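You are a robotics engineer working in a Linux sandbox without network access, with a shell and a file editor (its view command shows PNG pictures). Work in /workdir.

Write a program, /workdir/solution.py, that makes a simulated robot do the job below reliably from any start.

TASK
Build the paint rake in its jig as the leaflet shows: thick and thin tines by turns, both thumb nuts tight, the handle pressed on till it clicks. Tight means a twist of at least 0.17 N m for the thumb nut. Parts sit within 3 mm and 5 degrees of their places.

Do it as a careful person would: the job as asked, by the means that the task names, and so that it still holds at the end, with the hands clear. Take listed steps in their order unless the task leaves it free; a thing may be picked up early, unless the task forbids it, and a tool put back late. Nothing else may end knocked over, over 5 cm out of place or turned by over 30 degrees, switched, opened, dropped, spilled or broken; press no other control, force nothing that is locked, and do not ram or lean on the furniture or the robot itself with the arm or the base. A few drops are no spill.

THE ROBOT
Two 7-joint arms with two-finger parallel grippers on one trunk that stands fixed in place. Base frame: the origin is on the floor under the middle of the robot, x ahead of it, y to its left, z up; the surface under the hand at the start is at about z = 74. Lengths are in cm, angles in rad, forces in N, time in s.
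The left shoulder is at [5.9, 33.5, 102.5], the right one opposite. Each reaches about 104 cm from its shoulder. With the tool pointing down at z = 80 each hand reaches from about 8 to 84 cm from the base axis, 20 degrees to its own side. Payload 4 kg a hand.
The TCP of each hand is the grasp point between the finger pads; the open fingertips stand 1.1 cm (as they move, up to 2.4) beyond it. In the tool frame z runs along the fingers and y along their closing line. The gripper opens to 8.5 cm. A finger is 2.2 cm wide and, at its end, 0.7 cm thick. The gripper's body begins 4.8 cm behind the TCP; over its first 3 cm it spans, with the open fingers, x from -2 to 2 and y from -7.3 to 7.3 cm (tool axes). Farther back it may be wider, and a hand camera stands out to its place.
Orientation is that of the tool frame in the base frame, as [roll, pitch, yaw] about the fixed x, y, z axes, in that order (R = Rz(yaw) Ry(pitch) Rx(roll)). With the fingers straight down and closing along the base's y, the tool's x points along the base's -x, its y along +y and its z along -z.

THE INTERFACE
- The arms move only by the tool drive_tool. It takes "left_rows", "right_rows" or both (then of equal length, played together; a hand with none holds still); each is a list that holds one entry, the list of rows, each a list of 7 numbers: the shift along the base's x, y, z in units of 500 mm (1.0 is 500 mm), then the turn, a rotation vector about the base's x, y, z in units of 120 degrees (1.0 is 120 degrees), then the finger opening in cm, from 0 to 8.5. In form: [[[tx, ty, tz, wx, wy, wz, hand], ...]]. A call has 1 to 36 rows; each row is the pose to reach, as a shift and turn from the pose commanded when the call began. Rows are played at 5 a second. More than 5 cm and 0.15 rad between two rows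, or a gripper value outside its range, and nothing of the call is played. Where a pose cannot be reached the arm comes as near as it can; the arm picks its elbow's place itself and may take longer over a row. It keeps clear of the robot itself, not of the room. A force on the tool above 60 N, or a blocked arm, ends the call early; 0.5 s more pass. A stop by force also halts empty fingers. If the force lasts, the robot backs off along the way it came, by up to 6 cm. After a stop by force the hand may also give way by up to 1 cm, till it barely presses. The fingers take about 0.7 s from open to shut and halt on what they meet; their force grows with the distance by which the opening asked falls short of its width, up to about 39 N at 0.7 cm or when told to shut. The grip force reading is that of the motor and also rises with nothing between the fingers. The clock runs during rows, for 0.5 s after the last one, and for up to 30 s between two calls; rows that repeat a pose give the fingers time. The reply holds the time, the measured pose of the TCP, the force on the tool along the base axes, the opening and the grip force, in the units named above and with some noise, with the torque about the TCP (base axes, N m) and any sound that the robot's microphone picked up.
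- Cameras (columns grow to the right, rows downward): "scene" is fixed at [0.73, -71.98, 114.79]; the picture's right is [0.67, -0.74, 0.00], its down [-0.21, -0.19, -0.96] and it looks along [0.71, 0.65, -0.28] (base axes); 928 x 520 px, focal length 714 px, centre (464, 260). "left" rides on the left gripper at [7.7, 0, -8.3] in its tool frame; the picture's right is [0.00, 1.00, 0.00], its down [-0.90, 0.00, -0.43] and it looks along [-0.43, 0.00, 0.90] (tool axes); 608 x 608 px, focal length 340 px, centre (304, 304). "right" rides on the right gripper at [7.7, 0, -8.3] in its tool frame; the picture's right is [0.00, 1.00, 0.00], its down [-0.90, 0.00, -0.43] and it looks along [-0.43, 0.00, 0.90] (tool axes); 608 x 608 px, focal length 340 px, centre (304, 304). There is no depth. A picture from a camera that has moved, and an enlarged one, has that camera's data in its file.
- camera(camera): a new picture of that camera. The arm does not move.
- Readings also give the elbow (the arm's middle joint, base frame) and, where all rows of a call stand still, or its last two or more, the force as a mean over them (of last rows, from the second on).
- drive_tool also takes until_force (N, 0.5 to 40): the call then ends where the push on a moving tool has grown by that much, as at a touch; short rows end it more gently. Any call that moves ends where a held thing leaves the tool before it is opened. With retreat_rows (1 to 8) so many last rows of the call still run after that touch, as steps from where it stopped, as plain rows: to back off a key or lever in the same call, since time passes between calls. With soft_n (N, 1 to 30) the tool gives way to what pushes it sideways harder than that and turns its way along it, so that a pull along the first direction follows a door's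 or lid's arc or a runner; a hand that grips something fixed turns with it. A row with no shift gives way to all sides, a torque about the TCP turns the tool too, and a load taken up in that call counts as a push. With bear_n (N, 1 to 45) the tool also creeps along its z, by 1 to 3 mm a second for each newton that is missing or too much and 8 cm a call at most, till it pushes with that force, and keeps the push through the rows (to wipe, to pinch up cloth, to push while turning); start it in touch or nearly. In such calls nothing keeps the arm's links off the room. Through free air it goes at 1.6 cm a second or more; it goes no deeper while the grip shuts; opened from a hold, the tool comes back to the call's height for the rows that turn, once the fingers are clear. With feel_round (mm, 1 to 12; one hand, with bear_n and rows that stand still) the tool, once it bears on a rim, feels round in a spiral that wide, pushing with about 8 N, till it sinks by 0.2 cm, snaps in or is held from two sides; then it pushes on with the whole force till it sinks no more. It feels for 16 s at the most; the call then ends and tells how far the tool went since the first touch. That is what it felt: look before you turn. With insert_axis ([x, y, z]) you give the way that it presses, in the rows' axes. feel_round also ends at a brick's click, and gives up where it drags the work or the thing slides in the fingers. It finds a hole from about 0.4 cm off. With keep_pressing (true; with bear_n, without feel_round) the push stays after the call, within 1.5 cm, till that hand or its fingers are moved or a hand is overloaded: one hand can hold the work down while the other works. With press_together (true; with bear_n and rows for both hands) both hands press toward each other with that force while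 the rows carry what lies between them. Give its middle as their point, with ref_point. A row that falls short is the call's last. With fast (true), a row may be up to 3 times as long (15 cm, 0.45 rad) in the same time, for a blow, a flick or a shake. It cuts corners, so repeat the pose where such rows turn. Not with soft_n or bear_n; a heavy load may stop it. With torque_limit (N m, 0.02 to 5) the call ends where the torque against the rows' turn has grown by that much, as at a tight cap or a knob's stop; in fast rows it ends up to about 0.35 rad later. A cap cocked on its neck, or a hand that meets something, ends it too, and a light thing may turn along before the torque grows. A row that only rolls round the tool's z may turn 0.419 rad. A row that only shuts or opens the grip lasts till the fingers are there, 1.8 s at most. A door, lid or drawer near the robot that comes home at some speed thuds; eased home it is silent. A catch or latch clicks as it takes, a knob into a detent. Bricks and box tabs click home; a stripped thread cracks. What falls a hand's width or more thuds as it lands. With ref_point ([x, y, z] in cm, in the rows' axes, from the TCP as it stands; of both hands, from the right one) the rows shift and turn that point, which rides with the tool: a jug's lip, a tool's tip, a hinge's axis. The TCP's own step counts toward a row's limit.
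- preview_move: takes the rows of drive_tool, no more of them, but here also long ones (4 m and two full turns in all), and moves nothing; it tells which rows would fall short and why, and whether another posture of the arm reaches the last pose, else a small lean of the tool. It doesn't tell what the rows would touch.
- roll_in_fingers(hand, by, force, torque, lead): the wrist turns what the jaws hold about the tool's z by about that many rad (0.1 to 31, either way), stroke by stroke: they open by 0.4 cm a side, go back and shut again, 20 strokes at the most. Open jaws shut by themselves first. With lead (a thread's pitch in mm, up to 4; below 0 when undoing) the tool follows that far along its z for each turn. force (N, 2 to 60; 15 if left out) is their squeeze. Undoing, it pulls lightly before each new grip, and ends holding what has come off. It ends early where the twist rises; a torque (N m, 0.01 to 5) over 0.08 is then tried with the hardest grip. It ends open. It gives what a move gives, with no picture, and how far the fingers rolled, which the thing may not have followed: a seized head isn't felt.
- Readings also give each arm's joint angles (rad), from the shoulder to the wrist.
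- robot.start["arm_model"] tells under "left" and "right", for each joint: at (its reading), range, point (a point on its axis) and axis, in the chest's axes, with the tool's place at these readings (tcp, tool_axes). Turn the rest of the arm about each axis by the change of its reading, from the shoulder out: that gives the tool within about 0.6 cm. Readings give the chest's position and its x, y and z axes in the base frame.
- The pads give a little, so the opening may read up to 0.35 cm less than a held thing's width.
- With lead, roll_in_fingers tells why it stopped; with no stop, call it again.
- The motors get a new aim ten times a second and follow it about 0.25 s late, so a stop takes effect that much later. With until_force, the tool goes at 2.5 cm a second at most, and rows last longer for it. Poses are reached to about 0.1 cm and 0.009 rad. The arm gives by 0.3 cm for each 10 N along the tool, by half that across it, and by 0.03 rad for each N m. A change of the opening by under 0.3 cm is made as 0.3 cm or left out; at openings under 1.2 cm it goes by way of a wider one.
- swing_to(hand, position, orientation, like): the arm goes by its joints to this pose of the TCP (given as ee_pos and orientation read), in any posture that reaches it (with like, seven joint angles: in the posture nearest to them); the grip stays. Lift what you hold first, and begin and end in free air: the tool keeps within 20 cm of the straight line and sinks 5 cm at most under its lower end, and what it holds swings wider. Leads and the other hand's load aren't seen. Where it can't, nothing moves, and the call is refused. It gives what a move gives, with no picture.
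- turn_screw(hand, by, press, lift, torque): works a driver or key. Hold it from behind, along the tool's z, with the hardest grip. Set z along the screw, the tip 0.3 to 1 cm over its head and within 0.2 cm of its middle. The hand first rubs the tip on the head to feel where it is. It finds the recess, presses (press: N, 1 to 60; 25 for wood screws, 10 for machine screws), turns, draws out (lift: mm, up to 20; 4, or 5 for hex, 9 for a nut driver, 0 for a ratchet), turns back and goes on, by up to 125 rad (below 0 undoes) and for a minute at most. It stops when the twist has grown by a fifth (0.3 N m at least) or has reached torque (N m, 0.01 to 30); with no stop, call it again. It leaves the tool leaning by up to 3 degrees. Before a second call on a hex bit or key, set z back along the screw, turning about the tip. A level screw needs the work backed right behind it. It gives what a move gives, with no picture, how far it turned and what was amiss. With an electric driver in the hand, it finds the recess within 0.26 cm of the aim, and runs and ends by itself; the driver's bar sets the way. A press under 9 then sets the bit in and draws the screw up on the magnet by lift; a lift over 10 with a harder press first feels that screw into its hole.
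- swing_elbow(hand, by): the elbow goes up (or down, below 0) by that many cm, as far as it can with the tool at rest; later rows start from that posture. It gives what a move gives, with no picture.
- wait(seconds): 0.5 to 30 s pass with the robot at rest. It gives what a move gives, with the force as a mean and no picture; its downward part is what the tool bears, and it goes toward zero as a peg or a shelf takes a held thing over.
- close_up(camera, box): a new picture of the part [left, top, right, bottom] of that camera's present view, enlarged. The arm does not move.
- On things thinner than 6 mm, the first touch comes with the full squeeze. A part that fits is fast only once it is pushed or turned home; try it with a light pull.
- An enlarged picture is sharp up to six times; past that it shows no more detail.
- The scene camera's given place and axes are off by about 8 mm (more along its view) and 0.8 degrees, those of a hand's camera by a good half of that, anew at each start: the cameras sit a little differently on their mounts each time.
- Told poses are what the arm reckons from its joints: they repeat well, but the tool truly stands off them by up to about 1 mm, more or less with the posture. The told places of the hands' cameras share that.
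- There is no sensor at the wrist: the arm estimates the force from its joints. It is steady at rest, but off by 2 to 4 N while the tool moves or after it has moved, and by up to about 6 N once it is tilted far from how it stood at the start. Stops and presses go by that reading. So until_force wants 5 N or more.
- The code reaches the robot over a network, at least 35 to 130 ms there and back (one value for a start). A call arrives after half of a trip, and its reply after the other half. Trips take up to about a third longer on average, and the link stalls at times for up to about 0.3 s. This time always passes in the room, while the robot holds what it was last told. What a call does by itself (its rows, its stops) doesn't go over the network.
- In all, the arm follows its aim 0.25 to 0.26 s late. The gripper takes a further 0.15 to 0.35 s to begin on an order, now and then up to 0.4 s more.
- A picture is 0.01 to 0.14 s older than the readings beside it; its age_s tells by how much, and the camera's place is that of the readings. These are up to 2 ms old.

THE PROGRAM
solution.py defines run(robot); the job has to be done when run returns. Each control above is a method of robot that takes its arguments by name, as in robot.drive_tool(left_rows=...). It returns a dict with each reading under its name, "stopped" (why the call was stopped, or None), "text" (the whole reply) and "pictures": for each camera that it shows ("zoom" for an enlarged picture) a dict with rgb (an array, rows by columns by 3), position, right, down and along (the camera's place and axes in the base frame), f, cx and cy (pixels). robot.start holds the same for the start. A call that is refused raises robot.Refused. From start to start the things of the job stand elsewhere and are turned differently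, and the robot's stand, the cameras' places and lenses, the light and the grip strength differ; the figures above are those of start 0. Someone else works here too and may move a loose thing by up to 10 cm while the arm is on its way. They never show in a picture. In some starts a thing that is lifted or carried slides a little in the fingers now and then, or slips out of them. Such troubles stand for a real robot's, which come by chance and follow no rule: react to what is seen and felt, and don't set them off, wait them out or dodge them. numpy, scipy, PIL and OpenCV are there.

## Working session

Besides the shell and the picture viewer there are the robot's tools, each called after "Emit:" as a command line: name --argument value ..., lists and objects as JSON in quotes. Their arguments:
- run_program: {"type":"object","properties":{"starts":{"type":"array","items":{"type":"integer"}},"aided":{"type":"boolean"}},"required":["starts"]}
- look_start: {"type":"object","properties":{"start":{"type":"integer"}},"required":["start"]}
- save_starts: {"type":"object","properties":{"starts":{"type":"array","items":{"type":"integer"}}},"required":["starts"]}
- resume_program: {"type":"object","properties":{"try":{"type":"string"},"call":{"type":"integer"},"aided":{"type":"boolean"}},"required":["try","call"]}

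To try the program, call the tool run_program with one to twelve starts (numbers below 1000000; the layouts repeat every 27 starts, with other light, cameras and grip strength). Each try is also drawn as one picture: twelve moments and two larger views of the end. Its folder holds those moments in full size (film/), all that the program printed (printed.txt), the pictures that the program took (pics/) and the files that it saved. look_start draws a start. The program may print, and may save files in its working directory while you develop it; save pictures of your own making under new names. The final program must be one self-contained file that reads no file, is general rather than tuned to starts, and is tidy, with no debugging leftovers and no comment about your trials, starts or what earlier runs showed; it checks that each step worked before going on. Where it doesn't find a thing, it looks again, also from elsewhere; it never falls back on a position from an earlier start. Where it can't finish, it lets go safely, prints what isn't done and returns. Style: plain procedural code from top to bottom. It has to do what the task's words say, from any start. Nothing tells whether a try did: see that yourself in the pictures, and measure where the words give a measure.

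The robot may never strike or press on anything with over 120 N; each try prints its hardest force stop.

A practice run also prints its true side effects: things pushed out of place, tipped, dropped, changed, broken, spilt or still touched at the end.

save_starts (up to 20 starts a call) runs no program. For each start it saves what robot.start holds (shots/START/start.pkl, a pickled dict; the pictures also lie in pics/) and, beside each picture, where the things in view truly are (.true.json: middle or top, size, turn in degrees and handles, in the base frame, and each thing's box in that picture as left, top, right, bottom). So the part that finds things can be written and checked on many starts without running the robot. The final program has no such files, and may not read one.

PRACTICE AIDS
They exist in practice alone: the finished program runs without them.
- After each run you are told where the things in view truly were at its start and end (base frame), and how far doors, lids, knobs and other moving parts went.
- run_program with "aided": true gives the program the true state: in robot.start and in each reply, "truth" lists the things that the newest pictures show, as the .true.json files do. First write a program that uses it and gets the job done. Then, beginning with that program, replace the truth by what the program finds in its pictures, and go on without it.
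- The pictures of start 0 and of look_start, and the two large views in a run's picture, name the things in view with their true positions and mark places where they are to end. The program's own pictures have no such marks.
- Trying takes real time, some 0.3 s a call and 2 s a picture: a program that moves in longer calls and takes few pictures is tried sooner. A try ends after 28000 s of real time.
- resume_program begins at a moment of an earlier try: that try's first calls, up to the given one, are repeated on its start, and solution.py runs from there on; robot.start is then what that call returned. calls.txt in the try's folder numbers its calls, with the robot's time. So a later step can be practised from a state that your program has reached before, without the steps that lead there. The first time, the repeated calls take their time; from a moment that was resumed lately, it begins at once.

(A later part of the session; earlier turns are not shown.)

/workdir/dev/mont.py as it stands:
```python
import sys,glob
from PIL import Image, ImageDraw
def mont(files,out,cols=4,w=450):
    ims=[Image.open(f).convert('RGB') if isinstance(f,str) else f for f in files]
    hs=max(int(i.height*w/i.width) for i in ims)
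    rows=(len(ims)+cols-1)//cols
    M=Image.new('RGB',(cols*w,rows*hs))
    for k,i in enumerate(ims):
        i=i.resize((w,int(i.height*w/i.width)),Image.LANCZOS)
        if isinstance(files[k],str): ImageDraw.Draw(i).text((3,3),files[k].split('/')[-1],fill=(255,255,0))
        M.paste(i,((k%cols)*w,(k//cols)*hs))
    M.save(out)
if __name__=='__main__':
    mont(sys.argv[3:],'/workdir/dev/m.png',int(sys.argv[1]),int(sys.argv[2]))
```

```bash
cd /workdir && cat src/30_clear.py src/35_survey.py src/40_pick.py
```

```text
# ---------------------------------------------------------------- moving clear of things

CAMERA_AND_WRIST = np.array([((3.8, -2.5, -13.0), (11.0, 2.5, -7.3)), ((-5.5, -5.5, -31.0), (5.5, 5.5, -15.0))])
CORNERS = np.array(list(np.ndindex(2, 2, 2)))


def all_of(kind):
    return [thing for thing in things if thing["kind"] == kind]


def others_than(*some):
    """The things on the table, without the given ones and without what the hands hold."""
    some += tuple(thing for thing, _, _ in held.values())
    return [thing for thing in things if not any(thing is one for one in some)]


def is_loose(thing):
    return any(thing is other for other in others_than(*mounted.values()))


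def hand_body(p, r, gap):
    """A gripper with its camera and wrist, as a thing of its own."""
    gap = round(gap, 1)
    if gap not in SHAPES:
        SHAPES[gap] = joined(*[block(*box) for box in np.vstack([gripper_boxes(gap), CAMERA_AND_WRIST])])
    return part(gap, p, r)


def skin(thing):
    """Some points on a thing's surface, with all its corners."""
    shape = SHAPES[thing["kind"]]
    if "skin" not in shape:
        corners = [low + CORNERS * (high - low) for low, high, is_round in shape["solids"] if not is_round]
        shape["skin"] = np.vstack([shape["edges"][::len(shape["edges"]) // 250 + 1, :3]] + corners)
    return place_of(thing, shape["skin"])


def distance_to(thing, points):
    """The least distance from the points to the thing, below zero where one is inside."""
    points, least = own(thing, points), np.inf
    for low, high, is_round in SHAPES[thing["kind"]]["solids"]:
        out = abs(points - (low + high) / 2)
        if is_round:
            out[:, :2] = np.column_stack([np.hypot(out[:, 0], out[:, 1]), np.zeros(len(out))])
        out -= (high - low) / 2
        least = min(least, (np.linalg.norm(np.maximum(out, 0), axis=1) + np.minimum(out.max(axis=1), 0)).min())
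    return least


def clearance(body, obstacles, enough=1.0, floor=True):
    """How far a body keeps from the obstacles and, with floor, from the table, up to enough."""
    points = skin(body)
    least = min(enough, points[:, 2].min() - table["z"]) if floor else enough
    for thing in obstacles:
        theirs = skin(thing)
        if least > 0 and (points.min(axis=0) < theirs.max(axis=0) + enough).all() and (
                theirs.min(axis=0) < points.max(axis=0) + enough).all():
            least = min(least, distance_to(thing, points), distance_to(body, theirs))
    return least


def bodies_at(hand, p, r, gap=None):
    """The gripper and what it holds, as they would be at a pose."""
    bodies = [hand_body(p, r, opening(hand) if gap is None else gap)]
    if hand in held:
        thing, grip_p, grip_r = held[hand]
        bodies.append(part(thing["kind"], p + r @ grip_p, r @ grip_r))
    return bodies


def room_at(hand, p, r, gap=None, enough=1.0):
    obstacles = others_than() + bodies_at(OTHER[hand], *tool(OTHER[hand]))
    return min(clearance(body, obstacles, enough) for body in bodies_at(hand, p, r, gap))


def travel(hand, p, r, gap=None, margin=1.5):
    """Go to a pose by the lowest way that keeps clear of everything."""
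    p0, r0 = tool(hand)
    wanted = min(room_at(hand, p0, r0, gap, margin), room_at(hand, p, r, gap, margin)) - 0.05
    ways = [[(p, r)]]
    for rise in (0, 2, 5, 9, 14):
        height = max(p0[2], p[2]) + rise
        for back in (0, 8, 16):
            ways.append([(at_height(q, height) - back * unit(flat(q - shoulder[hand])) * (q[0] > 55), s)
                         for q, s in ((p0, r0), (p, r))] + [(p, r)])
    for way in ways:
        poses = [pose for a, b in zip([(p0, r0)] + way, way) for pose in path_between(hand, *a, *b, 1.5)]
        if all(stretch(hand, *pose) < ARM_REACH + 1 and room_at(hand, *pose, gap, margin) >= wanted for pose in poses):
            break
    else:
        raise Mishap("no free way for the %s hand" % hand)
    for q, s in way:
        if not go(hand, q, s, gap):
            raise Mishap("the %s hand was stopped on its way" % hand)


# ---------------------------------------------------------------- looking round

NEEDED = {"clamp": 1, "spine": 1, "handle": 1, "nut": 2, "thick": 4, "thin": 3}


def park(hand):
    p, parked = tool(hand)[0], np.array([38, 40 * SIDE[hand], 102])
    if np.linalg.norm(p - parked) > 1:
        if p[2] < 96:
            go(hand, at_height(p, 98))
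        go(hand, parked, pointing(-SIDE[hand] * np.pi / 2), None if hand in held else 8.5)


def view_from(hand, target, distance, yaw, z=-UP):
    """A picture of the target from about that distance, as a list that is empty where there is no room."""
    for farther in (0, 5, 10):
        p, r = viewpoint(hand, target, distance + farther, yaw, z, 0.15)
        if reachable(hand, p, r) and room_at(hand, p, r, enough=4) >= 4:
            travel(hand, p, r, margin=3.5)
            return [picture(hand)]
    return []


def tour(hand, shift):
    """Pictures of this hand's half of the table from many sides; y and bearings are those of the right hand."""
    stops = [(62, -30, 36, 140, 0, 0), (52, -14, 30, 90, 0, 0), (58, -4, 38, 60, 60, 20), (68, -26, 38, 0, 0, 22),
             (56, -22, 28, -60, 0, 0), (58, -16, 32, -110, 30, 20), (60, -34, 34, -30, -70, 24),
             (48, -12, 30, 20, 170, 14), (64, -22, 34, 110, -30, 24)]
    mirror = -SIDE[hand]
    views = []
    for x, y, distance, yaw, toward, lean in stops:
        yaw, toward, lean = np.radians([yaw * mirror, toward * mirror, lean])
        views += view_from(hand, np.array([x - shift, y * mirror, table["z"]]), distance, yaw, leaning(toward, lean))
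    park(hand)
    return views


def set_up_cameras():
    """Find how the cameras sit, the table's colour and its height; gives the pictures taken for that."""
    park("left")
    views, marks = [], []
    for hand in ("right", "left"):
        own_views = tour(hand, 0)
        tie_to_tool(hand, own_views)
        for shift in (4, 8, None):
            points = calibrate(hand, own_views, np.array([57, 18 * SIDE[hand], table["z"] + 0.3]))
            if points is not None:
                break
            if shift is None:
                raise Trouble("the %s camera finds too few landmarks" % hand)
            own_views += tour(hand, shift)
        grid = level_grid(np.array([55, 15 * SIDE[hand], table["z"]]), 35, 0.8)
        table_tint[hand] = np.median(np.vstack([tint(sample(view, project(view, grid)))[in_sight(view, grid)]
                                                for view in own_views]), axis=0)
        views += own_views
        marks += list(points[:, 2])
    table["z"] = np.median([z for z in marks if abs(z - table["z"]) < 0.5])
    return views


def move_jig_to(found):
    """Note a new pose of the jig; what is mounted in it goes along."""
    jig = all_of("jig")[0]
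    r = frame(found["r"][:, 0] * np.sign(found["r"][:, 0] @ jig["r"][:, 0]), found["r"][:, 2])
    for thing in mounted.values():
        thing.update(p=found["p"] + r @ own(jig, thing["p"]), r=r @ jig["r"].T @ thing["r"])
    jig.update(p=found["p"], r=r)


def take_stock(views):
    """Find the jig, the stands and all loose parts in the views."""
    middle = np.array([62, -8, 0])
    things[:] = [thing for thing in things if thing["kind"] not in NEEDED or not is_loose(thing)]
    if not all_of("leaflet"):
        things.extend(find_leaflet(views))
    for kind in ("board", "rack", "jig"):
        for found in search(kind, views, middle, 55, others_than(*all_of(kind))):
            if not all_of(kind):
                things.append(found)
            elif kind == "jig":
                move_jig_to(found)
            else:
                all_of(kind)[0].update(found)
    for kind, count in NEEDED.items():
        for where, radius in [(rack["p"], 12) for rack in all_of("rack") if kind in BORE] + [(middle, 55)]:
            if len(all_of(kind)) < count:
                things.extend(search(kind, views, where, radius, others_than(), count - len(all_of(kind))))
    for t in things: log('  stock',t['kind'],t['p'],t['r'][:,2],'yaw%.0f'%np.degrees(bearing(t['r'][:,0])),'s%.2f'%t['score']) #D
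    dump_views(views) #D


def look_round(shift):
    for hand in HANDS:
        park(hand)
    take_stock(tour("right", shift) + tour("left", shift))


# ---------------------------------------------------------------- picking up and putting down

BARS = ("spine", "clamp")
# Where a kind is gripped for mounting (points of its own frame, the best first), its width there,
# and how far the fingertips should reach past that point.
GRIPS = {
    "spine": ([(u, 0, 0.7) for u in (0, 2, -2, 4, -4, 6, -6)], 2.6, 0.5),
    "clamp": ([(u, 0, 0.5) for u in (0, 2, -2, 4, -4, 6, -6)], 2.6, 0.32),
    "nut": ([(0, 0, 0.6)], 2.45, 0.35),
    "thick": ([(0, 0, 0.5)], 1.2, 0.3),
    "thin": ([(0, 0, 0.5)], 1.2, 0.3),
    "handle": ([(0, 0, 5.8)], 2.7, 1.0),
}
# The same for a part that lies on its side.
SIDE_GRIPS = {
    "spine": ([(u, 0, 0.7) for u in (4, -4, 6, -6, 2, -2)], 1.4, 0.8),
    "clamp": ([(u, 0, 0.5) for u in (4, -4, 6, -6, 2, -2)], 1.0, 0.8),
    "nut": ([(0, 0, 0.6)], 2.45, 0.5),
    "thick": ([(0, 0, -1.6)], 0.72, 0.3),
    "thin": ([(0, 0, -1.6)], 0.41, 0.3),
    "handle": ([(0, 0, 1.1)], 2.8, 1.0),
}
HELD_FIRM = (0.08, 0.1, 0.05, 0.02, 0.03, 0.02)
HELD_LOOSE = (0.7, 0.2, 0.7, 0.1, 0.3, 0.1)


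def slant_of(thing, r):
    """The angle by which a tool with these axes is off from straight above the thing's top."""
    return np.arccos(np.clip(-r[:, 2] @ thing["r"][:, 2], -1, 1))


def ready_to_mount(thing, r):
    return slant_of(thing, r) < (0.07 if thing["kind"] == "nut" else 0.35)


def ways_in(hand, thing):
    """Directions from which the fingers may come at a thing."""
    if OTHER[hand] in held:
        return [-thing["r"][:, 2]]
    faces = np.vstack([thing["r"].T, -thing["r"].T])[[1, 2, 4, 5] if thing["kind"] in BARS else [2, 5]]
    outward = bearing(thing["p"] - shoulder[hand])
    leans = [leaning(outward + side, lean) for lean in (0.15, 0.3, 0.45) for side in (0, 0.7, -0.7, 1.6, -1.6)]
    return [way for way in faces if way[2] < -0.7] + [-UP] + leans


def grip_choices(hand, thing):
    """Ways to grip a thing where it is, as (cost, place, axes, width), the cheapest first."""
    kind = thing["kind"]
    axis = thing["r"][:, 0 if kind in BARS else 2]
    choices = []
    for z in ways_in(hand, thing):
        end_on = abs(z @ axis) > 0.99
        for x in [thing["r"] @ heading(k * np.pi / 8) for k in range(16)] if end_on else (axis, -axis):
            r = frame(x, z)
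            across = abs(r[:, 1] @ thing["r"])
            from_side = across[2] > across[1] if kind in BARS else slant_of(thing, r) > 0.9
            points, width, past = (SIDE_GRIPS if from_side else GRIPS)[kind]
            askew = np.arccos(min(across.max(), 1)) if kind in BARS else 0
            span = width + 2.4 * np.sin(askew)
            cost = 3 * np.arccos(-z[2]) + 6 * askew + 3 * (not ready_to_mount(thing, r)) + 0.3 * x[1] * SIDE[hand]
            for rank, point in enumerate(points):
                for short in (0, 0.2, 0.4):
                    p = place_of(thing, point) + z * (past - short - fingertips(span))
                    if short <= past + 0.05 and reachable(hand, p, r) and reachable(hand, p - 6 * z, r):
                        choices.append((cost + 0.2 * rank + 4 * short + 0.15 * twist(hand, p, r) ** 2, p, r, span))
    return sorted(choices, key=lambda choice: choice[0])


def best_grip(hand, thing, obstacles):
    """The cheapest grip with room for the fingers, as (cost, place, axes, width, opening), or None."""
    best = None
    for cost, p, r, width in grip_choices(hand, thing)[:400]:
        if best and cost > best[0]:
            break
        if clearance(hand_body(p, r, width), obstacles) < 0.1:
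            continue
        for spare in (1.6, 0.9, 0.5):
            room = clearance(hand_body(p - 0.4 * r[:, 2], r, width + spare), obstacles, 0.5)
            worth = cost + 6 * (0.5 - room) + 0.5 / spare
            if room > 0.1 and (not best or worth < best[0]):
                best = worth, p, r, width, width + spare
    return best


def look_again(thing, views, reach=1.0, slack=FREE):
    """Refit a thing that should be where it was; tells whether it is."""
    found = fit(thing, views, reach, slack, others=others_than(thing))
    note('look',thing,found) #D
    if found["score"] > GOOD_FIT:
        thing.update(found)
    return found["score"] > GOOD_FIT


def take_hold(hand, thing):
    p, r = tool(hand)
    held[hand] = thing, (thing["p"] - p) @ r, r.T @ thing["r"]


def check_hold(hand):
    """Measure how the held thing sits in the fingers; gives the picture.

    One picture tells distance poorly, so the last measure counts strongly unless the thing has slid."""
    thing = held[hand][0]
    view = enlarged(hand, skin(thing), 0.8)
    bare = dict(view, moving=view["moving"][:1])
    firm = fit(thing, [bare], 0.3, HELD_FIRM, tool(hand)[1])
    slid = fit(thing, [bare], 1.2, HELD_LOOSE, tool(hand)[1])
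    note('hold',thing,firm,tool(hand)[1],[bare]) #D
    moved = np.linalg.norm(firm["p"] - thing["p"]) > 0.15 or slid["score"] > firm["score"] + 0.04
    if moved: note('hold',thing,slid,tool(hand)[1],[bare]) #D
    found = slid if moved and slid["score"] > firm["score"] - 0.04 else firm
    if found["score"] < GOOD_FIT:
        raise Mishap("the %s is not seen in the fingers" % thing["kind"])
    thing.update(found)
    take_hold(hand, thing)
    return dict(view, moving=bare["moving"] + [dict(thing)])


def grasp(hand, thing):
    """Come up to a thing, which the other hand may be holding, and shut the fingers on it."""
    def plan():
        return best_grip(hand, thing, others_than(thing) + [hand_body(*tool(OTHER[hand]), opening(OTHER[hand]))])

    views = []
    for back in (7.0, 3.0):
        grip = plan()
        if grip is None:
            raise Mishap("no room to grip the %s" % thing["kind"])
        _, p, r, width, gap = grip
        travel(hand, p - back * r[:, 2], r, gap)
        views.append(enlarged(hand, skin(thing), 1.5))
        if not look_again(thing, views, 0.8, (0.5, 0.5, 0.15, 0.05, 0.05, 0.1)):
            raise Mishap("the %s is not where it was" % thing["kind"])
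        if OTHER[hand] in held:
            take_hold(OTHER[hand], thing)
    _, p, r, width, gap = plan() or grip
    travel(hand, p - 3 * r[:, 2], r, gap)
    settle(hand, p - 2 * r[:, 2], r, [(0, 0, 2)], 0.06, 3)
    stopped = drive(hand, 2 * r[:, 2], until_force=8)["stopped"]
    if stopped and (p - tool(hand)[0]) @ r[:, 2] > 0.35:
        drive(hand, -3 * r[:, 2])
        raise Mishap("the fingers met something beside the %s" % thing["kind"])
    settle(hand, p, r, [(0, 0, 2)], 0.06, 0 if stopped else 2)
    if abs(set_fingers(hand, 0) - width) > min(0.7, width / 2):
        set_fingers(hand, gap)
        drive(hand, -3 * r[:, 2])
        raise Mishap("the fingers missed the %s" % thing["kind"])
    take_hold(hand, thing)


def pick(hand, thing):
    grasp(hand, thing)
    drive(hand, 5.0 * UP if thing["kind"] in BORE else 3.0 * UP)
    check_hold(hand)


def let_go(hand, spare=1.2, back=3.0):
    held.pop(hand, None)
    set_fingers(hand, min(opening(hand) + spare, 8.5))
    drive(hand, -back * tool(hand)[1][:, 2])


def put_down(hand):
    """Set the held thing on a free spot that both hands reach, as upright as the gripper allows."""
    thing, grip_p, grip_r = held[hand]
    turns = []
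    for yaw in np.arange(0, 2 * np.pi, np.pi / 6):
        for share in (1, 0.85, 0.7, 0.55, 0.4, 0):
            r = turn(share * swing(pointing(yaw) @ grip_r[:, 2], UP)) @ pointing(yaw)
            gripper, load = bodies_at(hand, -r @ grip_p, r, opening(hand) + 1)
            height = max(0.2 - skin(gripper)[:, 2].min(), -skin(load)[:, 2].min())
            fall = height + skin(load)[:, 2].min()
            turns.append((np.arccos(min(load["r"][2, 2], 1)) + 2 * fall + 0.03 * wrap(yaw) ** 2, height, r))
    spots_near = sorted(((x, y) for x in range(36, 49, 4) for y in range(-24, 25, 4)),
                        key=lambda spot: np.hypot(spot[0] - 44, spot[1] - 16 * SIDE[hand]))
    for _, height, r in sorted(turns, key=lambda choice: choice[0])[:16]:
        for spot in spots_near:
            p = at_height(spot, table["z"] + height) - r @ grip_p
            if reachable(hand, p, r) and all(clearance(body, others_than(), 3, floor=False) >= 3
                                             for body in bodies_at(hand, p, r)):
                travel(hand, p + 2 * UP, r)
                check_hold(hand)
                drive(hand, -2 * UP, step=0.4, until_force=6)
                let_go(hand, 1.0, 4.0)
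                thing["r"] = turn(swing(thing["r"][:, 2], UP)) @ thing["r"]
                thing["p"] = at_height(thing["p"], table["z"])
                return
    raise Mishap("no free spot for the %s" % thing["kind"])


def meeting_poses(giver):
    """Poses that hold the thing out with its top toward the other hand, the handiest first."""
    _, grip_p, grip_r = held[giver]
    apart = unit(UP + grip_r[:, 2])
    poses = []
    for height in (85, 90, 96, 103):
        for aside in (0, 0.35, -0.35, 0.7, -0.7):
            for roll in np.arange(0, 2 * np.pi, np.pi / 8):
                toward = heading(aside - SIDE[giver] * np.pi / 2)
                r = frame(UP, toward) @ turn(UP * roll) @ frame([1, 1, 0], apart).T
                p = np.array([42, 0, height]) - r @ grip_p
                downward = r @ (UP - grip_r[:, 2]) @ [0.2, 0, -1]
                if reachable(giver, p, r) and r[2, 2] < 0.1:
                    poses.append((0.05 * height + abs(aside) - 3 * downward + 0.15 * twist(giver, p, r) ** 2, p, r))
    return [pose[1:] for pose in sorted(poses, key=lambda pose: pose[0])]


def hand_over(giver):
    """Pass the held thing to the other hand, which takes it by its top."""
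    taker = OTHER[giver]
    park(taker)
    for p, r in meeting_poses(giver)[:120]:
        gripper, load = bodies_at(giver, p, r)
        if room_at(giver, p, r, enough=3) >= 3:
            grip = best_grip(taker, load, others_than() + [gripper])
            if grip and clearance(hand_body(*grip[1:3], grip[4]), others_than(), 3) >= 3:
                break
    else:
        raise Mishap("no way to hand the %s over" % held[giver][0]["kind"])
    travel(giver, p, r)
    check_hold(giver)
    grasp(taker, held[giver][0])
    let_go(giver, 1.5, 7.0)
    park(giver)
    check_hold(taker)
```

```bash
cd /workdir && cat src/50_seat.py src/55_fasten.py src/60_jig.py src/70_job.py
```

```text
# ---------------------------------------------------------------- setting a part into its place

# For each kind: what it goes onto, at which height of that, and how far over its seat it first meets it.
SEATS = {"spine": ("jig", POCKET_FLOOR, 0.8), "thick": ("spine", 1.4, 4.0), "thin": ("spine", 1.4, 4.0),
         "clamp": ("spine", 2.4, 2.1), "nut": ("spine", 3.4, 1.1), "handle": ("clamp", 1.0, 1.4)}
LEADS = {"spine": [(-11, 0, 0), (11, 0, 0)], "clamp": [(x, 0, 0) for x in STUDS], "nut": [(0, 0, 0)],
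         "thick": [(0, 0, -4)], "thin": [(0, 0, -4)], "handle": [(0, 0, 0)]}
HOVER = 0.5


def seat_of(kind, along):
    """A part of that kind as it would sit in its place."""
    base = all_of(SEATS[kind][0])[0]
    return part(kind, place_of(base, (along, 0, SEATS[kind][1])), base["r"])


def tool_for(hand, seat, like):
    """The pose, with axes like the given ones, that has the held thing in the seat."""
    _, grip_p, grip_r = held[hand]
    x = like @ grip_r[:, 0]
    if seat["kind"] in BARS:
        x = seat["r"][:, 0] * np.sign(x @ seat["r"][:, 0])
    r = frame(x, seat["r"][:, 2]) @ grip_r.T
    return seat["p"] - r @ grip_p, r


def seating_axes(hand, seat):
    """The tool's axes that suit the seat best."""
    across = bearing(seat["r"][:, 0])
    choices = []
    for yaw in across + np.arange(0, 2 * np.pi, np.pi / 4 if seat["kind"] in ("nut", "handle") else np.pi):
        p, r = tool_for(hand, seat, pointing(yaw))
        high = p + UP * (SEATS[seat["kind"]][2] + 2)
        room = clearance(hand_body(high, r, opening(hand) + 1), others_than())
        if reachable(hand, high, r) and room > 0.5:
            choices.append((abs(twist(hand, p, r)) + 0.01 * r[0, 0], len(choices), r))
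    return min(choices)[2] if choices else None


def line_up(hand, along):
    """Hold the part just over its place; gives the tool's pose with the part seated."""
    kind = held[hand][0]["kind"]
    base, lift = all_of(SEATS[kind][0])[0], SEATS[kind][2] + HOVER
    seat = seat_of(kind, along)
    r = seating_axes(hand, seat)
    if r is None:
        raise Mishap("the place of the %s is out of reach" % kind)
    p, r = tool_for(hand, seat, r)
    shown = place_of(seat, LEADS[kind]) + UP * SEATS[kind][2]
    offsets = [(-4, 3, -8), (1, -3, -2)] if kind in BARS else [(-7, 0, -3), (0, 5, -2), (0, -5, -2)]
    views = []
    for q in [p + UP * lift + r @ offset for offset in offsets]:
        if len(views) < 2 - (kind in BORE) and reachable(hand, q, r) and room_at(hand, q, r) > 0.8:
            travel(hand, q, r)
            views.append(enlarged(hand, shown, 3))
            see_base(base, views)
    for _ in range(3):
        p, r = tool_for(hand, seat_of(kind, along), r)
        travel(hand, p + UP * lift, r)
        settle(hand, p + UP * lift, r, held[hand][1] + LEADS[kind] @ held[hand][2].T, 0.1, 2)
        before = own(seat_of(kind, along), place_of(held[hand][0], LEADS[kind]))
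        view = check_hold(hand)
        if kind in BORE:
            see_base(base, views + [view])
        if abs(own(seat_of(kind, along), place_of(held[hand][0], LEADS[kind])) - before).max() < 0.2:
            break
    p, r = tool_for(hand, seat_of(kind, along), r)
    miss = settle(hand, p + UP * lift, r, held[hand][1] + LEADS[kind] @ held[hand][2].T, 0.03)
    log('settled',round(miss,3)) #D
    return p, r


def see_base(base, views):
    if not look_again(base, views, 0.6, (0.4, 0.4, 0.1, 0.01, 0.01, 0.03)):
        raise Mishap("the %s is not where it was" % base["kind"])


def short_of(hand, p):
    return tool(hand)[0][2] - p[2]


def lower_in(hand, along, aim, enough):
    """Lower the held part toward aim cm over its seat, again and again till it gets lower than enough."""
    kind = held[hand][0]["kind"]
    for attempt in range(4):
        p, r = line_up(hand, along)
        drive(hand, -UP * (short_of(hand, p) - aim), step=0.2, until_force=8)
        log('short',round(short_of(hand,p),2),(tool(hand)[0]-p)@r,force(hand)) #D
        if short_of(hand, p) < enough:
            return
        drive(hand, UP * (SEATS[kind][2] + HOVER + 0.3 - short_of(hand, p)))
    raise Mishap("the %s does not go into its place" % kind)


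def sits_right(hand, thing, along, within=0.15):
    """Look whether a part sits in its place."""
    seat = seat_of(thing["kind"], along)
    thing.update(p=seat["p"], r=seat["r"])
    p, r = tool(hand)
    views = [enlarged(hand, skin(thing), 1.0)]
    for offset in ((-6, 0, -1), (0, 5, -1), (0, -5, -1)):
        if len(views) < 2 and reachable(hand, p + r @ offset, r) and room_at(hand, p + r @ offset, r) > 0.8:
            travel(hand, p + r @ offset, r)
            views.append(enlarged(hand, skin(thing), 1.0))
    if not look_again(thing, views, 0.8, (0.3, 0.3, 0.5, 0.03, 0.03, 0.03)):
        return False
    return abs(thing["p"] - seat["p"]).max() < within + 0.1 and thing["r"][:, 2] @ seat["r"][:, 2] > np.cos(0.06)


# ---------------------------------------------------------------- the thumb nuts and the handle

PITCH = 0.1
NUT_TORQUE = 0.26
NUT_GAP = 3.8


def height_over_seat(thing, along):
    return thing["p"][2] - seat_of(thing["kind"], along)["p"][2]


def see_nut(hand, nut, views=()):
    views = [*views, enlarged(hand, skin(nut), 1.5)]
    if not look_again(nut, views, 0.6, (0.15, 0.15, 0.4, 0.01, 0.01, 0.01)):
        raise Mishap("a nut is not seen on its stud")


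def come_to_nut(hand, nut):
    """Bring the open fingers round a nut that is on its stud."""
    r = pointing(bearing(nut["p"] - shoulder[hand]))
    views = []
    for offset in ((-5, 0, -6), (0, 0, -3)):
        travel(hand, nut["p"] + UP * (0.35 + fingertips(2.45)) + r @ offset, r, NUT_GAP + 0.5)
        views.append(enlarged(hand, skin(nut), 1.5))
    see_nut(hand, nut, views[:1])
    centre_on_nut(hand, nut, 2.0)
    if drive(hand, -2 * UP, until_force=8)["stopped"]:
        raise Mishap("the fingers met something beside a nut")


def centre_on_nut(hand, nut, above=0.0):
    p = nut["p"] + UP * (0.35 + fingertips(2.45) + above)
    settle(hand, p, frame(tool(hand)[1][:, 0], -UP), [(0, 0, 2)], 0.05, 4)


def roll_nut(hand, nut, turns):
    """Screw a nut down by at most so many turns; tells whether it came tight, and after how many."""
    reply = call("roll_in_fingers", hand=hand, by=2 * np.pi * turns, force=15, torque=NUT_TORQUE, lead=10 * PITCH)
    asked[hand] = opening(hand)
    rolled = abs(reply["fingers rolled"]) / (2 * np.pi)
    nut["p"] = nut["p"] - UP * PITCH * rolled
    see_nut(hand, nut)
    return "torque asked for" in (reply["stopped"] or ""), rolled


def start_nut(hand, along):
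    """Set the held nut on its stud and screw it on by the first turns."""
    lower_in(hand, along, 0.5, 0.9)
    nut = held.pop(hand)[0]
    mounted["nut", along] = nut
    roll_nut(hand, nut, 2)


def run_down(hand, along):
    """Screw a nut down till it nearly meets the clamp bar. Tightened alone, it would tip the bar."""
    nut = mounted["nut", along]
    for _ in range(8):
        turns = (height_over_seat(nut, along) - 0.08) / PITCH
        if turns < 0.4:
            return
        centre_on_nut(hand, nut)
        if roll_nut(hand, nut, min(turns, 2))[0]:
            return
    raise Mishap("a nut does not run down its stud")


def tighten(hand, along):
    """Screw a nut tight; gives the turns that this took."""
    nut, total = mounted["nut", along], 0
    come_to_nut(hand, nut)
    for _ in range(8):
        centre_on_nut(hand, nut)
        tight, rolled = roll_nut(hand, nut, 2)
        total += rolled
        log('tighten',along,tight,round(rolled,2),'height',round(height_over_seat(nut,along),2)) #D
        if tight:
            break
    drive(hand, 4 * UP)
    if not tight or height_over_seat(nut, along) > 0.25:
        raise Mishap("a nut does not come tight on the clamp bar")
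    return total


def tighten_nuts():
    """Tighten the nuts by turns till neither gives any more."""
    park("left")
    for count, along in enumerate(STUDS * 4):
        if tighten("right", along) < 0.15 and count > 0:
            return
    raise Mishap("the nuts do not stay tight")


def press_on(hand):
    """Press the held handle onto its pin till it clicks."""
    lower_in(hand, 0, 0.1, 0.6)
    for push in (24, 32, 40):
        if "heard" in drive(hand, -1.5 * UP, step=0.1, until_force=push)["text"]:
            return let_go(hand, 1.5, 5.0)
    raise Mishap("the handle does not click")


# ---------------------------------------------------------------- sliding the jig

def within_reach(jig, margin=0.0):
    """Whether the left hand reaches all holes and the pin, and the right one has room to turn both nuts."""
    work = [("left", u, 16) for u in HOLES["thick"]] + [("left", 0, 20)] + [("right", u, 16) for u in STUDS]
    if any(stretch(hand, place_of(jig, (u, 0, z)), pointing(0)) > ARM_REACH - margin for hand, u, z in work):
        return False
    return all(clearance(hand_body(place_of(jig, (u, 0, 12)), pointing(yaw), NUT_GAP), all_of("leaflet"), 5) > 2 + margin
               for u in STUDS for yaw in np.arange(-1.5, 1.6, 0.5))


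def slid_by(thing, shift):
    return dict(thing, p=thing["p"] + shift)


def push_pose(jig, before, shift):
    """A hand, pose and opening with which both fingertips push the jig, already slid by before, by shift."""
    way, length = unit(shift), np.linalg.norm(shift)
    rake = list(mounted.values())
    rest = others_than(jig, *rake)
    jig, rake = slid_by(jig, before), [slid_by(thing, before) for thing in rake]
    steps = [way * s for s in np.linspace(0, length, int(length / 2) + 2)]
    least = min(1.0, clearance(jig, rest, floor=False) - 0.05)
    if any(clearance(slid_by(jig, step), rest, floor=False) < least for step in steps):
        return None
    if abs(way @ jig["r"][:, 1]) > 0.5:
        faces = [(-3.96, 0.3, 8.5)]
    else:
        faces = [(-13.48, 0.3, 5.5)] + ([] if rake else [(9.27, 3.8, 2.6)])
    hands = sorted(HANDS, key=lambda hand: np.linalg.norm(jig["p"] - shoulder[hand]))
    for lean in (0.18, 0, -0.2, -0.35):
        for (distance, height, gap), hand, facing in product(faces, hands, (1, -1)):
            r = frame(facing * way, leaning(bearing(way), lean))
            tips = jig["p"] + way * (distance - 1.1 - 0.6) + UP * (height + 1.1 * abs(np.sin(lean)))
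            p = tips - fingertips(gap) * r[:, 2]
            gripper = hand_body(p, r, gap)
            if (all(reachable(hand, q, r) for q in (p + 6 * UP, p + shift + 6 * UP))
                    and clearance(gripper, [jig], floor=False) > 0.25 and clearance(gripper, rake, floor=False) >= 1
                    and all(clearance(slid_by(gripper, step), rest, floor=False) > 0.7 for step in steps)):
                return hand, p, r, gap
    return None


def next_push(jig, will_do):
    """The first of at most two pushes, along the jig and across it, that bring it to a place that will do."""
    ticks = np.arange(-22.0, 23.0)
    for u, v in sorted(product(ticks, ticks), key=lambda uv: np.abs(uv).sum() + 3 * np.count_nonzero(uv)):
        legs = [leg for leg in (u * flat(jig["r"][:, 0]), v * flat(jig["r"][:, 1])) if leg.any()]
        if legs and will_do(slid_by(jig, sum(legs))):
            for first, *second in (legs, legs[::-1]):
                pose = push_pose(jig, np.zeros(3), first)
                if pose and all(push_pose(jig, first, leg) for leg in second):
                    return first, pose
    raise Mishap("no free way to slide the jig")


def see_jig(hand):
    jig = all_of("jig")[0]
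    outward = bearing(jig["p"] - shoulder[hand])
    views = [view for yaw in (-0.8, 0.8) for view in view_from(hand, jig["p"] + 3 * UP, 26, outward + yaw)]
    found = fit(jig, views, 2.0, ON_TABLE, others=others_than(jig))
    found = fit(found, views, 0.5, ON_TABLE, others=others_than(jig))
    note('jig',jig,found) #D
    if found["score"] < GOOD_FIT:
        raise Mishap("the jig is not where it was")
    move_jig_to(found)


def slide_jig(done, will_do):
    """Push the jig over the table till it is at a place that counts as done; will_do is the stricter aim."""
    jig = all_of("jig")[0]
    for _ in range(6):
        if done(jig):
            return
        hand = next_push(jig, will_do)[1][0]
        park(OTHER[hand])
        see_jig(hand)
        shift, (hand, p, r, gap) = next_push(jig, will_do)
        log('push',hand,shift,p,r[:,2],gap) #D
        park(OTHER[hand])
        travel(hand, p + 5 * UP, r, gap)
        settle(hand, p + 4 * UP, r, within=0.1, tries=2)
        if drive(hand, -4 * UP, until_force=8)["stopped"]:
            raise Mishap("the fingers met something beside the jig")
        drive(hand, shift + 0.7 * unit(shift), step=0.8, until_force=35)
        move_jig_to(slid_by(jig, unit(shift) * max((tool(hand)[0] - p) @ unit(shift) - 0.6, 0)))
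        drive(hand, -0.8 * unit(shift))
        drive(hand, 6 * UP)
        see_jig(hand)
    if not done(jig):
        raise Mishap("the jig does not slide to where it should")


def bring_jig_near():
    slide_jig(within_reach, lambda jig: within_reach(jig, 1.0))


def put_jig_back(home):
    slide_jig(lambda jig: np.linalg.norm(jig["p"] - home) < 2.5, lambda jig: np.linalg.norm(jig["p"] - home) < 1.2)


# ---------------------------------------------------------------- the job

NAMES = {"spine": "the spine", "thick": "a thick tine", "thin": "a thin tine", "clamp": "the clamp bar",
         "nut": "a thumb nut", "handle": "the handle"}
ATTEMPTS = 8


def easiest(kind):
    """The loose part of that kind and the hand that grips it best."""
    usual = "left" if kind in BORE else "right"
    choices = []
    for thing, hand in product(filter(is_loose, all_of(kind)), HANDS):
        grip = best_grip(hand, thing, others_than(thing))
        if grip:
            choices.append((grip[0] + 3 * (hand != usual), hand, thing))
    if not choices:
        raise Mishap("%s is not found where a hand can grip it" % NAMES[kind])
    return min(choices, key=lambda choice: choice[0])[1:]


def fetch(kind, along):
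    """Get a part into a hand so that it can be mounted; gives that hand."""
    for _ in range(6):
        if not held:
            hand, thing = easiest(kind)
            park(OTHER[hand])
            pick(hand, thing)
        (hand, (thing, _, _)), = held.items()
        r = tool(hand)[1]
        if ready_to_mount(thing, r) and seating_axes(hand, seat_of(kind, along)) is not None:
            return hand
        if kind != "nut" and slant_of(thing, r) > 0.9:
            hand_over(hand)
        else:
            put_down(hand)
    raise Mishap("%s cannot be gripped the right way" % NAMES[kind])


def mount_part(kind, along):
    if (kind, along) in mounted:
        hand = "right"
        come_to_nut(hand, mounted[kind, along])
    else:
        if not within_reach(all_of("jig")[0]):
            for hand in list(held):
                put_down(hand)
            bring_jig_near()
        hand = fetch(kind, along)
        thing = held[hand][0]
        if kind == "nut":
            start_nut(hand, along)
        elif kind == "handle":
            press_on(hand)
        else:
            lower_in(hand, along, -0.1, 0.25)
            let_go(hand, 1.0, 4.0)
    if kind == "nut":
        run_down(hand, along)
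        drive(hand, 4 * UP)
    elif sits_right(hand, thing, along):
        mounted[kind, along] = thing
    else:
        raise Mishap("%s does not sit right" % NAMES[kind])


def keep_trying(step, *arguments):
    """Do a step; after a mishap, look at everything anew and begin it again."""
    for attempt in range(ATTEMPTS):
        try:
            if attempt:
                look_round(3 * (attempt % 3))
            return step(*arguments)
        except Mishap as mishap:
            reason = str(mishap)
            log('MISHAP t%.0f'%now['t'],reason); print('t%.0f'%now['t'],arguments,reason); give_up_early() #D
    raise Trouble(reason)


def need_jig():
    if not all_of("jig"):
        raise Mishap("the jig is not found")
    return all_of("jig")[0]["p"].copy()


def build():
    take_stock(set_up_cameras())
    home = keep_trying(need_jig)
    for kind, along in [("spine", 0), *((kind, u) for kind in HOLES for u in HOLES[kind]), ("clamp", 0),
                        *(("nut", u) for u in STUDS)]:
        log('=====',kind,along) #D
        keep_trying(mount_part, kind, along)
    keep_trying(tighten_nuts)
    log('===== handle') #D
    keep_trying(mount_part, "handle", 0)
    keep_trying(put_jig_back, home)
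    for hand in HANDS:
        park(hand)
```

```bash
cd /workdir && cat dev/build.sh dev/devtools.py dev/r3.py dev/lib.py dev/notes.py; ls dev runs shots | head -120
```

```text
#!/bin/bash
# build.sh [run.py]: dev build ; build.sh final: strips #D lines
cd /workdir
if [ "$1" = final ]; then cat src/*.py | grep -v '#D$' > solution.py; else cat src/*.py dev/devtools.py $1 > solution.py; fi
python3 -m py_compile solution.py


import pickle,time
np.set_printoptions(precision=2,suppress=True,linewidth=200)
NOTES=[];LOGF=open('log.txt','w')
def log(*a): print(*a,file=LOGF,flush=True)
def trace(control,arguments,reply):
    extra=[l for l in reply['text'].split('\n') if not l.startswith(('left_','right_','chest','t:')) and 'joints allow' not in l]
    h='left' if 'left_rows' in arguments or arguments.get('hand')=='left' else 'right'
    opts={k:v for k,v in arguments.items() if not k.endswith('rows')}
    if extra or opts or reply['stopped']: log('  call',control,opts,'t',now['t'],h,tool(h)[0],'F',force(h),'op',opening(h),(reply['stopped'] or '')[:60],extra)
def note(tag,old,new,axes=np.eye(3),views=None):
    log('t%.0f'%now['t'],tag,old['kind'],'p',new['p'],'d',(new['p']-old['p'])@axes,'rot',np.degrees(turn_between(old['r'],new['r'])@axes),'s%.2f n%d'%(new['score'],new.get('count',0)),'#%d'%len(NOTES))
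    if views is None:
        import sys
        views=sys._getframe(1).f_locals['views']
    NOTES.append(1)
    pickle.dump(dict(tag=tag,old=dict(old),new=dict(new),views=[{k:({} if k=='blurred' else v) for k,v in w.items() if k!='tint'} for w in views],things=[dict(t) for t in others_than(old)]),open('n%03d.pkl'%(len(NOTES)-1),'wb'))
def begin(bot):
    global robot
    robot=bot
    if 'right' not in bot.start.get('pictures',{}): bot.start['pictures']={h:{'f':340.} for h in HANDS}
    now.update({k:v for k,v in bot.start.items() if k!='pictures'})
    for h in HANDS:
        asked[h]=8.5 if opening(h)>8.3 else (0 if now[h+'_finger_force']>10 else opening(h))
        shoulder[h]=np.array([5.9,33.5*SIDE[h],102.5])
STOCK=[];MISH=[]
def dump_views(views):
    pickle.dump(dict(views=[{k:({} if k=='blurred' else v) for k,v in w.items() if k!='tint'} for w in views],things=things,mounted=mounted,held=held,table=table,table_tint=table_tint),open('stock%d.pkl'%len(STOCK),'wb')); STOCK.append(1)
def give_up_early():
    MISH.append(1); save_state('state%d.pkl'%len(MISH))
    if len(MISH)>=MAX_MISHAPS: raise Trouble('dev stop')
MAX_MISHAPS=4
def save_state(name):
    pickle.dump(dict(things=things,mounted=mounted,held=held,mount=mount,told_mount=told_mount,table=table,table_tint=table_tint,asked=asked),open(name,'wb'))
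def load_state(name):
    S=pickle.load(open(name,'rb'))
    things.extend(S['things']);held.update(S['held']);mounted.update(S.get('mounted',{}));mount.update(S['mount']);told_mount.update(S['told_mount']);table.update(S['table']);table_tint.update(S['table_tint']);asked.update(S['asked'])
def run(bot):
    begin(bot)
    try: build(); print('DONE')
    except Trouble as e: print('TROUBLE',e)
    save_state('state.pkl')
import glob,pickle,json,sys,time
sys.path.insert(0,'/workdir/dev')
for f in sorted(glob.glob('/workdir/src/*.py')): exec(compile(open(f).read(),f,'exec'))
from PIL import Image
from mont import mont
np.set_printoptions(precision=2,suppress=True,linewidth=200)
for h in HANDS: shoulder[h]=np.array([5.9,33.5*SIDE[h],102.5])
KIND={'rake jig':'jig','rake spine':'spine','clamp bar':'clamp','thumb nut':'nut','rake handle':'handle','thick tine':'thick','thin tine':'thin'}
def truth(s):
    out=[]
    for t in json.load(open(f'/workdir/shots/{s%27}/pics/000_scene.true.json'))['things']:
        if t['name'] in KIND: out.append(dict(kind=KIND[t['name']],c=np.array(t['centre']),yaw=np.radians(t['yaw']),tilt=t['tilt']))
    return out
CEN={'jig':3.3,'spine':2.25,'clamp':1.2,'nut':.6,'handle':3.9,'thick':-1.5,'thin':-1.5}
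def draw(view,things,pad=25,size=450,gain=1.5,others=()):
    P=np.vstack([visible_edges(t,view,[o for o in list(things)+list(others) if o is not t])[0] for t in things])
    if len(P)<4: return None
    uv=project(view,P); c=(uv.min(0)+uv.max(0))/2; h=np.ptp(uv,axis=0).max()/2+pad; s=size/2/h
    M=np.array([[s,0,size/2-s*c[0]],[0,s,size/2-s*c[1]]])
    im=np.clip(cv2.warpAffine(view['rgb'],M,(size,size),flags=cv2.INTER_CUBIC).astype(float)*gain,0,255).astype(np.uint8)
    for q in (uv-c)*s+size/2: cv2.circle(im,(int(q[0]*16),int(q[1]*16)),14,(0,255,0),-1,cv2.LINE_AA,4)
    return Image.fromarray(im)
SURV={0:'008_start0',**{s:f'009_start{s}' for s in (2,5,6,16,17,19,22,23)}}
def survey_views(s):
    S=pickle.load(open(f'/workdir/runs/{SURV[s]}/survey.pkl','rb')); return [dict(v,moving=[]) for v in S['right']+S['left']]
CAL0={'right':np.array([-0.1544,0.354,0.3127,-0.0017,-0.0088,-0.0044]),'left':np.array([-0.045,0.09,0.356,-0.0008,-0.006,0.0005])}
def log_views(run):
    out=[]
    for l in pickle.load(open(f'/workdir/runs/{run}/log.pkl','rb')):
        h=l['hand']
        if h=='scene': out.append(None);continue
        now[h+'_ee_pos']=l['pose'][0];now[h+'_orientation']=Rotation.from_matrix(l['pose'][1]).as_euler('xyz');now[h+'_opening']=l.get('gap',8.5)
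        mount[h]=CAL0[h];out.append(as_view(h,l['pic']))
    return out
def load_stock(run,k=0):
    S=pickle.load(open(glob.glob('/workdir/runs/'+run.replace('_','_start'))[0]+f'/stock{k}.pkl','rb'))
    things[:]=S['things'];mounted.clear();mounted.update(S['mounted']);held.clear();held.update(S['held']);table.update(S['table']);table_tint.update(S['table_tint'])
    for v in S['views']:
        for m in v['moving']:
            if m['kind'] not in SHAPES: hand_body(m['p'],m['r'],m['kind'])
    return S['views']
def dump_views(v): pass
def log(*a): pass
def note(*a): pass
exec(open('/workdir/dev/lib.py').read())
ims=[]
for a in sys.argv[1:]:
    if '_' in a: run=glob.glob('/workdir/runs/'+a.replace('_','_start'))[0]; continue
    N=pickle.load(open(f'{run}/n{int(a):03d}.pkl','rb'))
    for v in N['views'][-2:]:
        for m in v['moving']:
            if m['kind'] not in SHAPES: hand_body(m['p'],m['r'],m['kind'])
        im=draw(v,[N['new']],60,400,1.3,[] if N['tag']=='hold' else N['things']) or Image.fromarray(v['rgb']); ims.append(im)
mont(ims,'/workdir/dev/m.png',min(4,len(ims)),400)
dev:
build.sh
c1.py
c2.py
cal1.py
cal2.py
col.py
devtools.py
f1.py
f10.py
f11.py
f12.py
f2.py
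f3.py
f4.py
f5.py
f6.py
f7.py
f8.py
f9.py
g1.py
g2.py
g3.py
geo.py
j1.py
lib.py
list.py
list.txt
list2.py
m.png
mont.py
notes.py
r0.png
r1.png
r1.py
r2.png
r2.py
r3.py
s1.py
s2.py
t1.py
x0.py
x1.py
x2.py

runs:
003_start0
004_start0
005_start0
006_start0
007_start0
008_start0
009_start16
009_start17
009_start19
009_start2
009_start22
009_start23
009_start5
009_start6
010_start1
011_start1
012_start1
013_start1
014_start1
015_start1
016_start1
017_start27
017_start28
017_start30
017_start32
018_start27
019_start27

shots:
0
1
10
11
12
13
14
15
16
17
18
19
2
20
21
22
23
24
25
26
3
4
5
6
7
8
9
```

```bash
cd /workdir && cat dev/r2.py; ls runs/017_start27 | head -20; cat runs/017_start27/printed.txt | head -20; grep -n "roll_in\|tighten" runs/017_start27/log.txt | cut -c1-420 | tail -30; echo; cat runs/019_start27/log.txt | cut -c1-400 | tail -30; cat runs/019_start27/printed.txt; nproc; free -g
```

```text
def run(bot):
    begin(bot); h='right'; asked[h]=opening(h)
    def tr():
        rep=bot.camera(camera=h)
        T=rep['truth']; T=T['things'] if isinstance(T,dict) and 'things' in T else T
        if isinstance(T,dict): T=sum([v['things'] if isinstance(v,dict) else v for v in T.values()],[])
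        log([{k:v for k,v in t.items() if k not in('box',)} for t in T if 'nut' in t['name']])
    tr()
    def mz():
        rep=call('wait',seconds=1.0); return now[h+'_moment'][2]
    set_fingers(h,0); m0=mz(); r0=tool(h)[1]; log('m0',m0)
    for k in range(12):
        rep=drive(h,(0,0,0),(0,0,-0.04),rest=2); log(k,'turned %.1f'%np.degrees(turn_between(r0,tool(h)[1])[2]),'mz %.2f'%(mz()-m0),'heard' in rep['text'])
        if k%3==2: tr()
    set_fingers(h,3.8); tr()
calls.txt
film
film.png
log.txt
n000.pkl
n001.pkl
n002.pkl
n003.pkl
n004.pkl
n005.pkl
n006.pkl
n007.pkl
n008.pkl
n009.pkl
n010.pkl
n011.pkl
n012.pkl
n013.pkl
n014.pkl
n015.pkl
t372 ('clamp', 0) the fingers met something beside the clamp
DONE
166:  call roll_in_fingers {'hand': 'right', 'by': 12.566370614359172, 'force': 15, 'torque': 0.26, 'lead': 1.0} t 550.4 right [62.22  6.53 86.2 ] F [ 0.1  0.6 -0.1] op 3.73  ['fingers rolled: 12.566', 'strokes: 6']
168:  call roll_in_fingers {'hand': 'right', 'by': 12.566370614359172, 'force': 15, 'torque': 0.26, 'lead': 1.0} t 612.8 right [62.23  6.57 86.25] F [-0.3  0.7  0.1] op 3.61  ['fingers rolled: 12.566', 'strokes: 6']
170:  call roll_in_fingers {'hand': 'right', 'by': 12.566370614359172, 'force': 15, 'torque': 0.26, 'lead': 1.0} t 675.2 right [62.22  6.5  85.96] F [-0.4  2.  -0.6] op 3.61  ['fingers rolled: 12.566', 'strokes: 6']
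172:  call roll_in_fingers {'hand': 'right', 'by': np.float64(3.2460897075505315), 'force': 15, 'torque': 0.26, 'lead': 1.0} t 696.2 right [62.29  6.55 85.92] F [-1.2  0.4  0.4] op 3.61  ['fingers rolled: 3.246', 'strokes: 3']
191:  call roll_in_fingers {'hand': 'right', 'by': 12.566370614359172, 'force': 15, 'torque': 0.26, 'lead': 1.0} t 796.5 right [41.96  8.75 86.31] F [-1.6  1.4  0.2] op 3.73  ['fingers rolled: 12.566', 'strokes: 7']
193:  call roll_in_fingers {'hand': 'right', 'by': 12.566370614359172, 'force': 15, 'torque': 0.26, 'lead': 1.0} t 860.6 right [42.05  8.72 86.24] F [-1.   1.4 -0.6] op 3.61  ['fingers rolled: 12.566', 'strokes: 5']
195:  call roll_in_fingers {'hand': 'right', 'by': np.float64(12.141467255154701), 'force': 15, 'torque': 0.26, 'lead': 1.0} t 926.5 right [41.92  8.73 86.08] F [-1.2  1.5 -1.1] op 3.61  ['fingers rolled: 8.081', 'strokes: 5']
197:  call roll_in_fingers {'hand': 'right', 'by': np.float64(3.39494062887995), 'force': 15, 'torque': 0.26, 'lead': 1.0} t 940.6 right [41.99  8.68 85.99] F [-0.5  1.  -1.1] op 3.73 the twist at the wrist rose to the torque asked for ['fingers rolled: 0.035', 'strokes: 2', 'stopped: the twist at the wrist rose to the torque asked for']
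201:  call roll_in_fingers {'hand': 'right', 'by': 12.566370614359172, 'force': 15, 'torque': 0.26, 'lead': 1.0} t 963.8 right [62.29  6.59 85.84] F [-1.5  0.2 -1.1] op 3.63 the twist at the wrist rose to the torque asked for ['fingers rolled: 1.257', 'strokes: 3', 'stopped: the twist at the wrist rose to the torque asked for']
203:tighten -10.2 True 0.2 height 0.1
206:  call roll_in_fingers {'hand': 'right', 'by': 12.566370614359172, 'force': 15, 'torque': 0.26, 'lead': 1.0} t 986.9 right [41.94  8.63 85.95] F [-0.1  1.1  0. ] op 3.73 the twist at the wrist rose to the torque asked for ['fingers rolled: 0.035', 'strokes: 2', 'stopped: the twist at the wrist rose to the torque asked for']
208:tighten 10.2 True 0.01 height 0.13

m0 -0.16
  call wait {'seconds': 1.0} t 993.5 right [41.94  8.66 85.98] F [-1.   1.7  0.3] op 2.39  []
0 turned -2.2 mz 0.10 False
  call wait {'seconds': 1.0} t 996.2 right [41.94  8.66 85.98] F [-0.8  2.1  0.9] op 2.39  []
1 turned -4.4 mz 0.16 False
  call wait {'seconds': 1.0} t 999.0 right [41.94  8.67 85.98] F [-0.7  1.2  2.1] op 2.39  []
2 turned -6.7 mz 0.15 False
[{'name': 'thumb nut', 'centre': [62.3, 6.5, 83.8], 'size': [2.5, 2.4, 1.2], 'yaw': 147.0, 'tilt': 0, 'foot_top_z': [83.2, 84.4]}, {'name': 'thumb nut', 'centre': [42.0, 8.7, 83.8], 'size': [2.5, 2.4, 1.2], 'yaw': 35.0, 'tilt': 0, 'foot_top_z': [83.2, 84.4]}]
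  call wait {'seconds': 1.0} t 1001.9 right [41.94  8.67 85.98] F [-0.7  1.4  0.8] op 2.39  []
3 turned -8.9 mz 0.20 False
  call wait {'seconds': 1.0} t 1004.7 right [41.94  8.67 85.98] F [-1.2  0.9  1.4] op 2.39  []
4 turned -11.3 mz 0.22 False
  call wait {'seconds': 1.0} t 1007.5 right [41.93  8.67 85.98] F [-0.4  1.7  0.7] op 2.39  []
5 turned -13.6 mz 0.18 False
[{'name': 'thumb nut', 'centre': [62.3, 6.5, 83.8], 'size': [2.5, 2.4, 1.2], 'yaw': 147.0, 'tilt': 0, 'foot_top_z': [83.2, 84.4]}, {'name': 'thumb nut', 'centre': [42.0, 8.7, 83.8], 'size': [2.5, 2.4, 1.2], 'yaw': 28.0, 'tilt': 0, 'foot_top_z': [83.2, 84.4]}]
  call wait {'seconds': 1.0} t 1010.4 right [41.93  8.68 85.98] F [0.  1.7 0.7] op 2.39  []
6 turned -15.9 mz 0.16 False
  call wait {'seconds': 1.0} t 1013.2 right [41.93  8.68 85.98] F [-0.7  2.2  0.5] op 2.39  []
7 turned -18.0 mz 0.21 False
  call wait {'seconds': 1.0} t 1016.0 right [41.93  8.68 85.98] F [-0.4  1.6  0.5] op 2.39  []
8 turned -20.3 mz 0.19 False
[{'name': 'thumb nut', 'centre': [62.3, 6.5, 83.8], 'size': [2.5, 2.4, 1.2], 'yaw': 147.0, 'tilt': 0, 'foot_top_z': [83.2, 84.4]}, {'name': 'thumb nut', 'centre': [42.0, 8.7, 83.8], 'size': [2.5, 2.4, 1.2], 'yaw': 22.0, 'tilt': 0, 'foot_top_z': [83.2, 84.4]}]
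  call wait {'seconds': 1.0} t 1018.8 right [41.93  8.68 85.98] F [-0.4  1.2  0.9] op 2.39  []
9 turned -22.6 mz 0.12 False
  call wait {'seconds': 1.0} t 1021.6 right [41.93  8.68 85.98] F [0.1 1.6 0.3] op 2.39  []
10 turned -24.9 mz 0.18 False
  call wait {'seconds': 1.0} t 1024.4 right [41.93  8.68 85.98] F [ 0.5  1.9 -0.7] op 2.39  []
11 turned -27.2 mz 0.23 False
[{'name': 'thumb nut', 'centre': [62.3, 6.5, 83.8], 'size': [2.5, 2.4, 1.2], 'yaw': 147.0, 'tilt': 0, 'foot_top_z': [83.2, 84.4]}, {'name': 'thumb nut', 'centre': [42.0, 8.7, 83.8], 'size': [2.5, 2.4, 1.2], 'yaw': 15.0, 'tilt': 0, 'foot_top_z': [83.2, 84.4]}]
[{'name': 'thumb nut', 'centre': [62.3, 6.5, 83.8], 'size': [2.5, 2.4, 1.2], 'yaw': 147.0, 'tilt': 0, 'foot_top_z': [83.2, 84.4]}, {'name': 'thumb nut', 'centre': [42.0, 8.7, 83.8], 'size': [2.5, 2.4, 1.2], 'yaw': 15.0, 'tilt': 0, 'foot_top_z': [83.2, 84.4]}]
2
               total        used        free      shared  buff/cache   available
Mem:               3           0           3           0           0           3
Swap:              0           0           0
```

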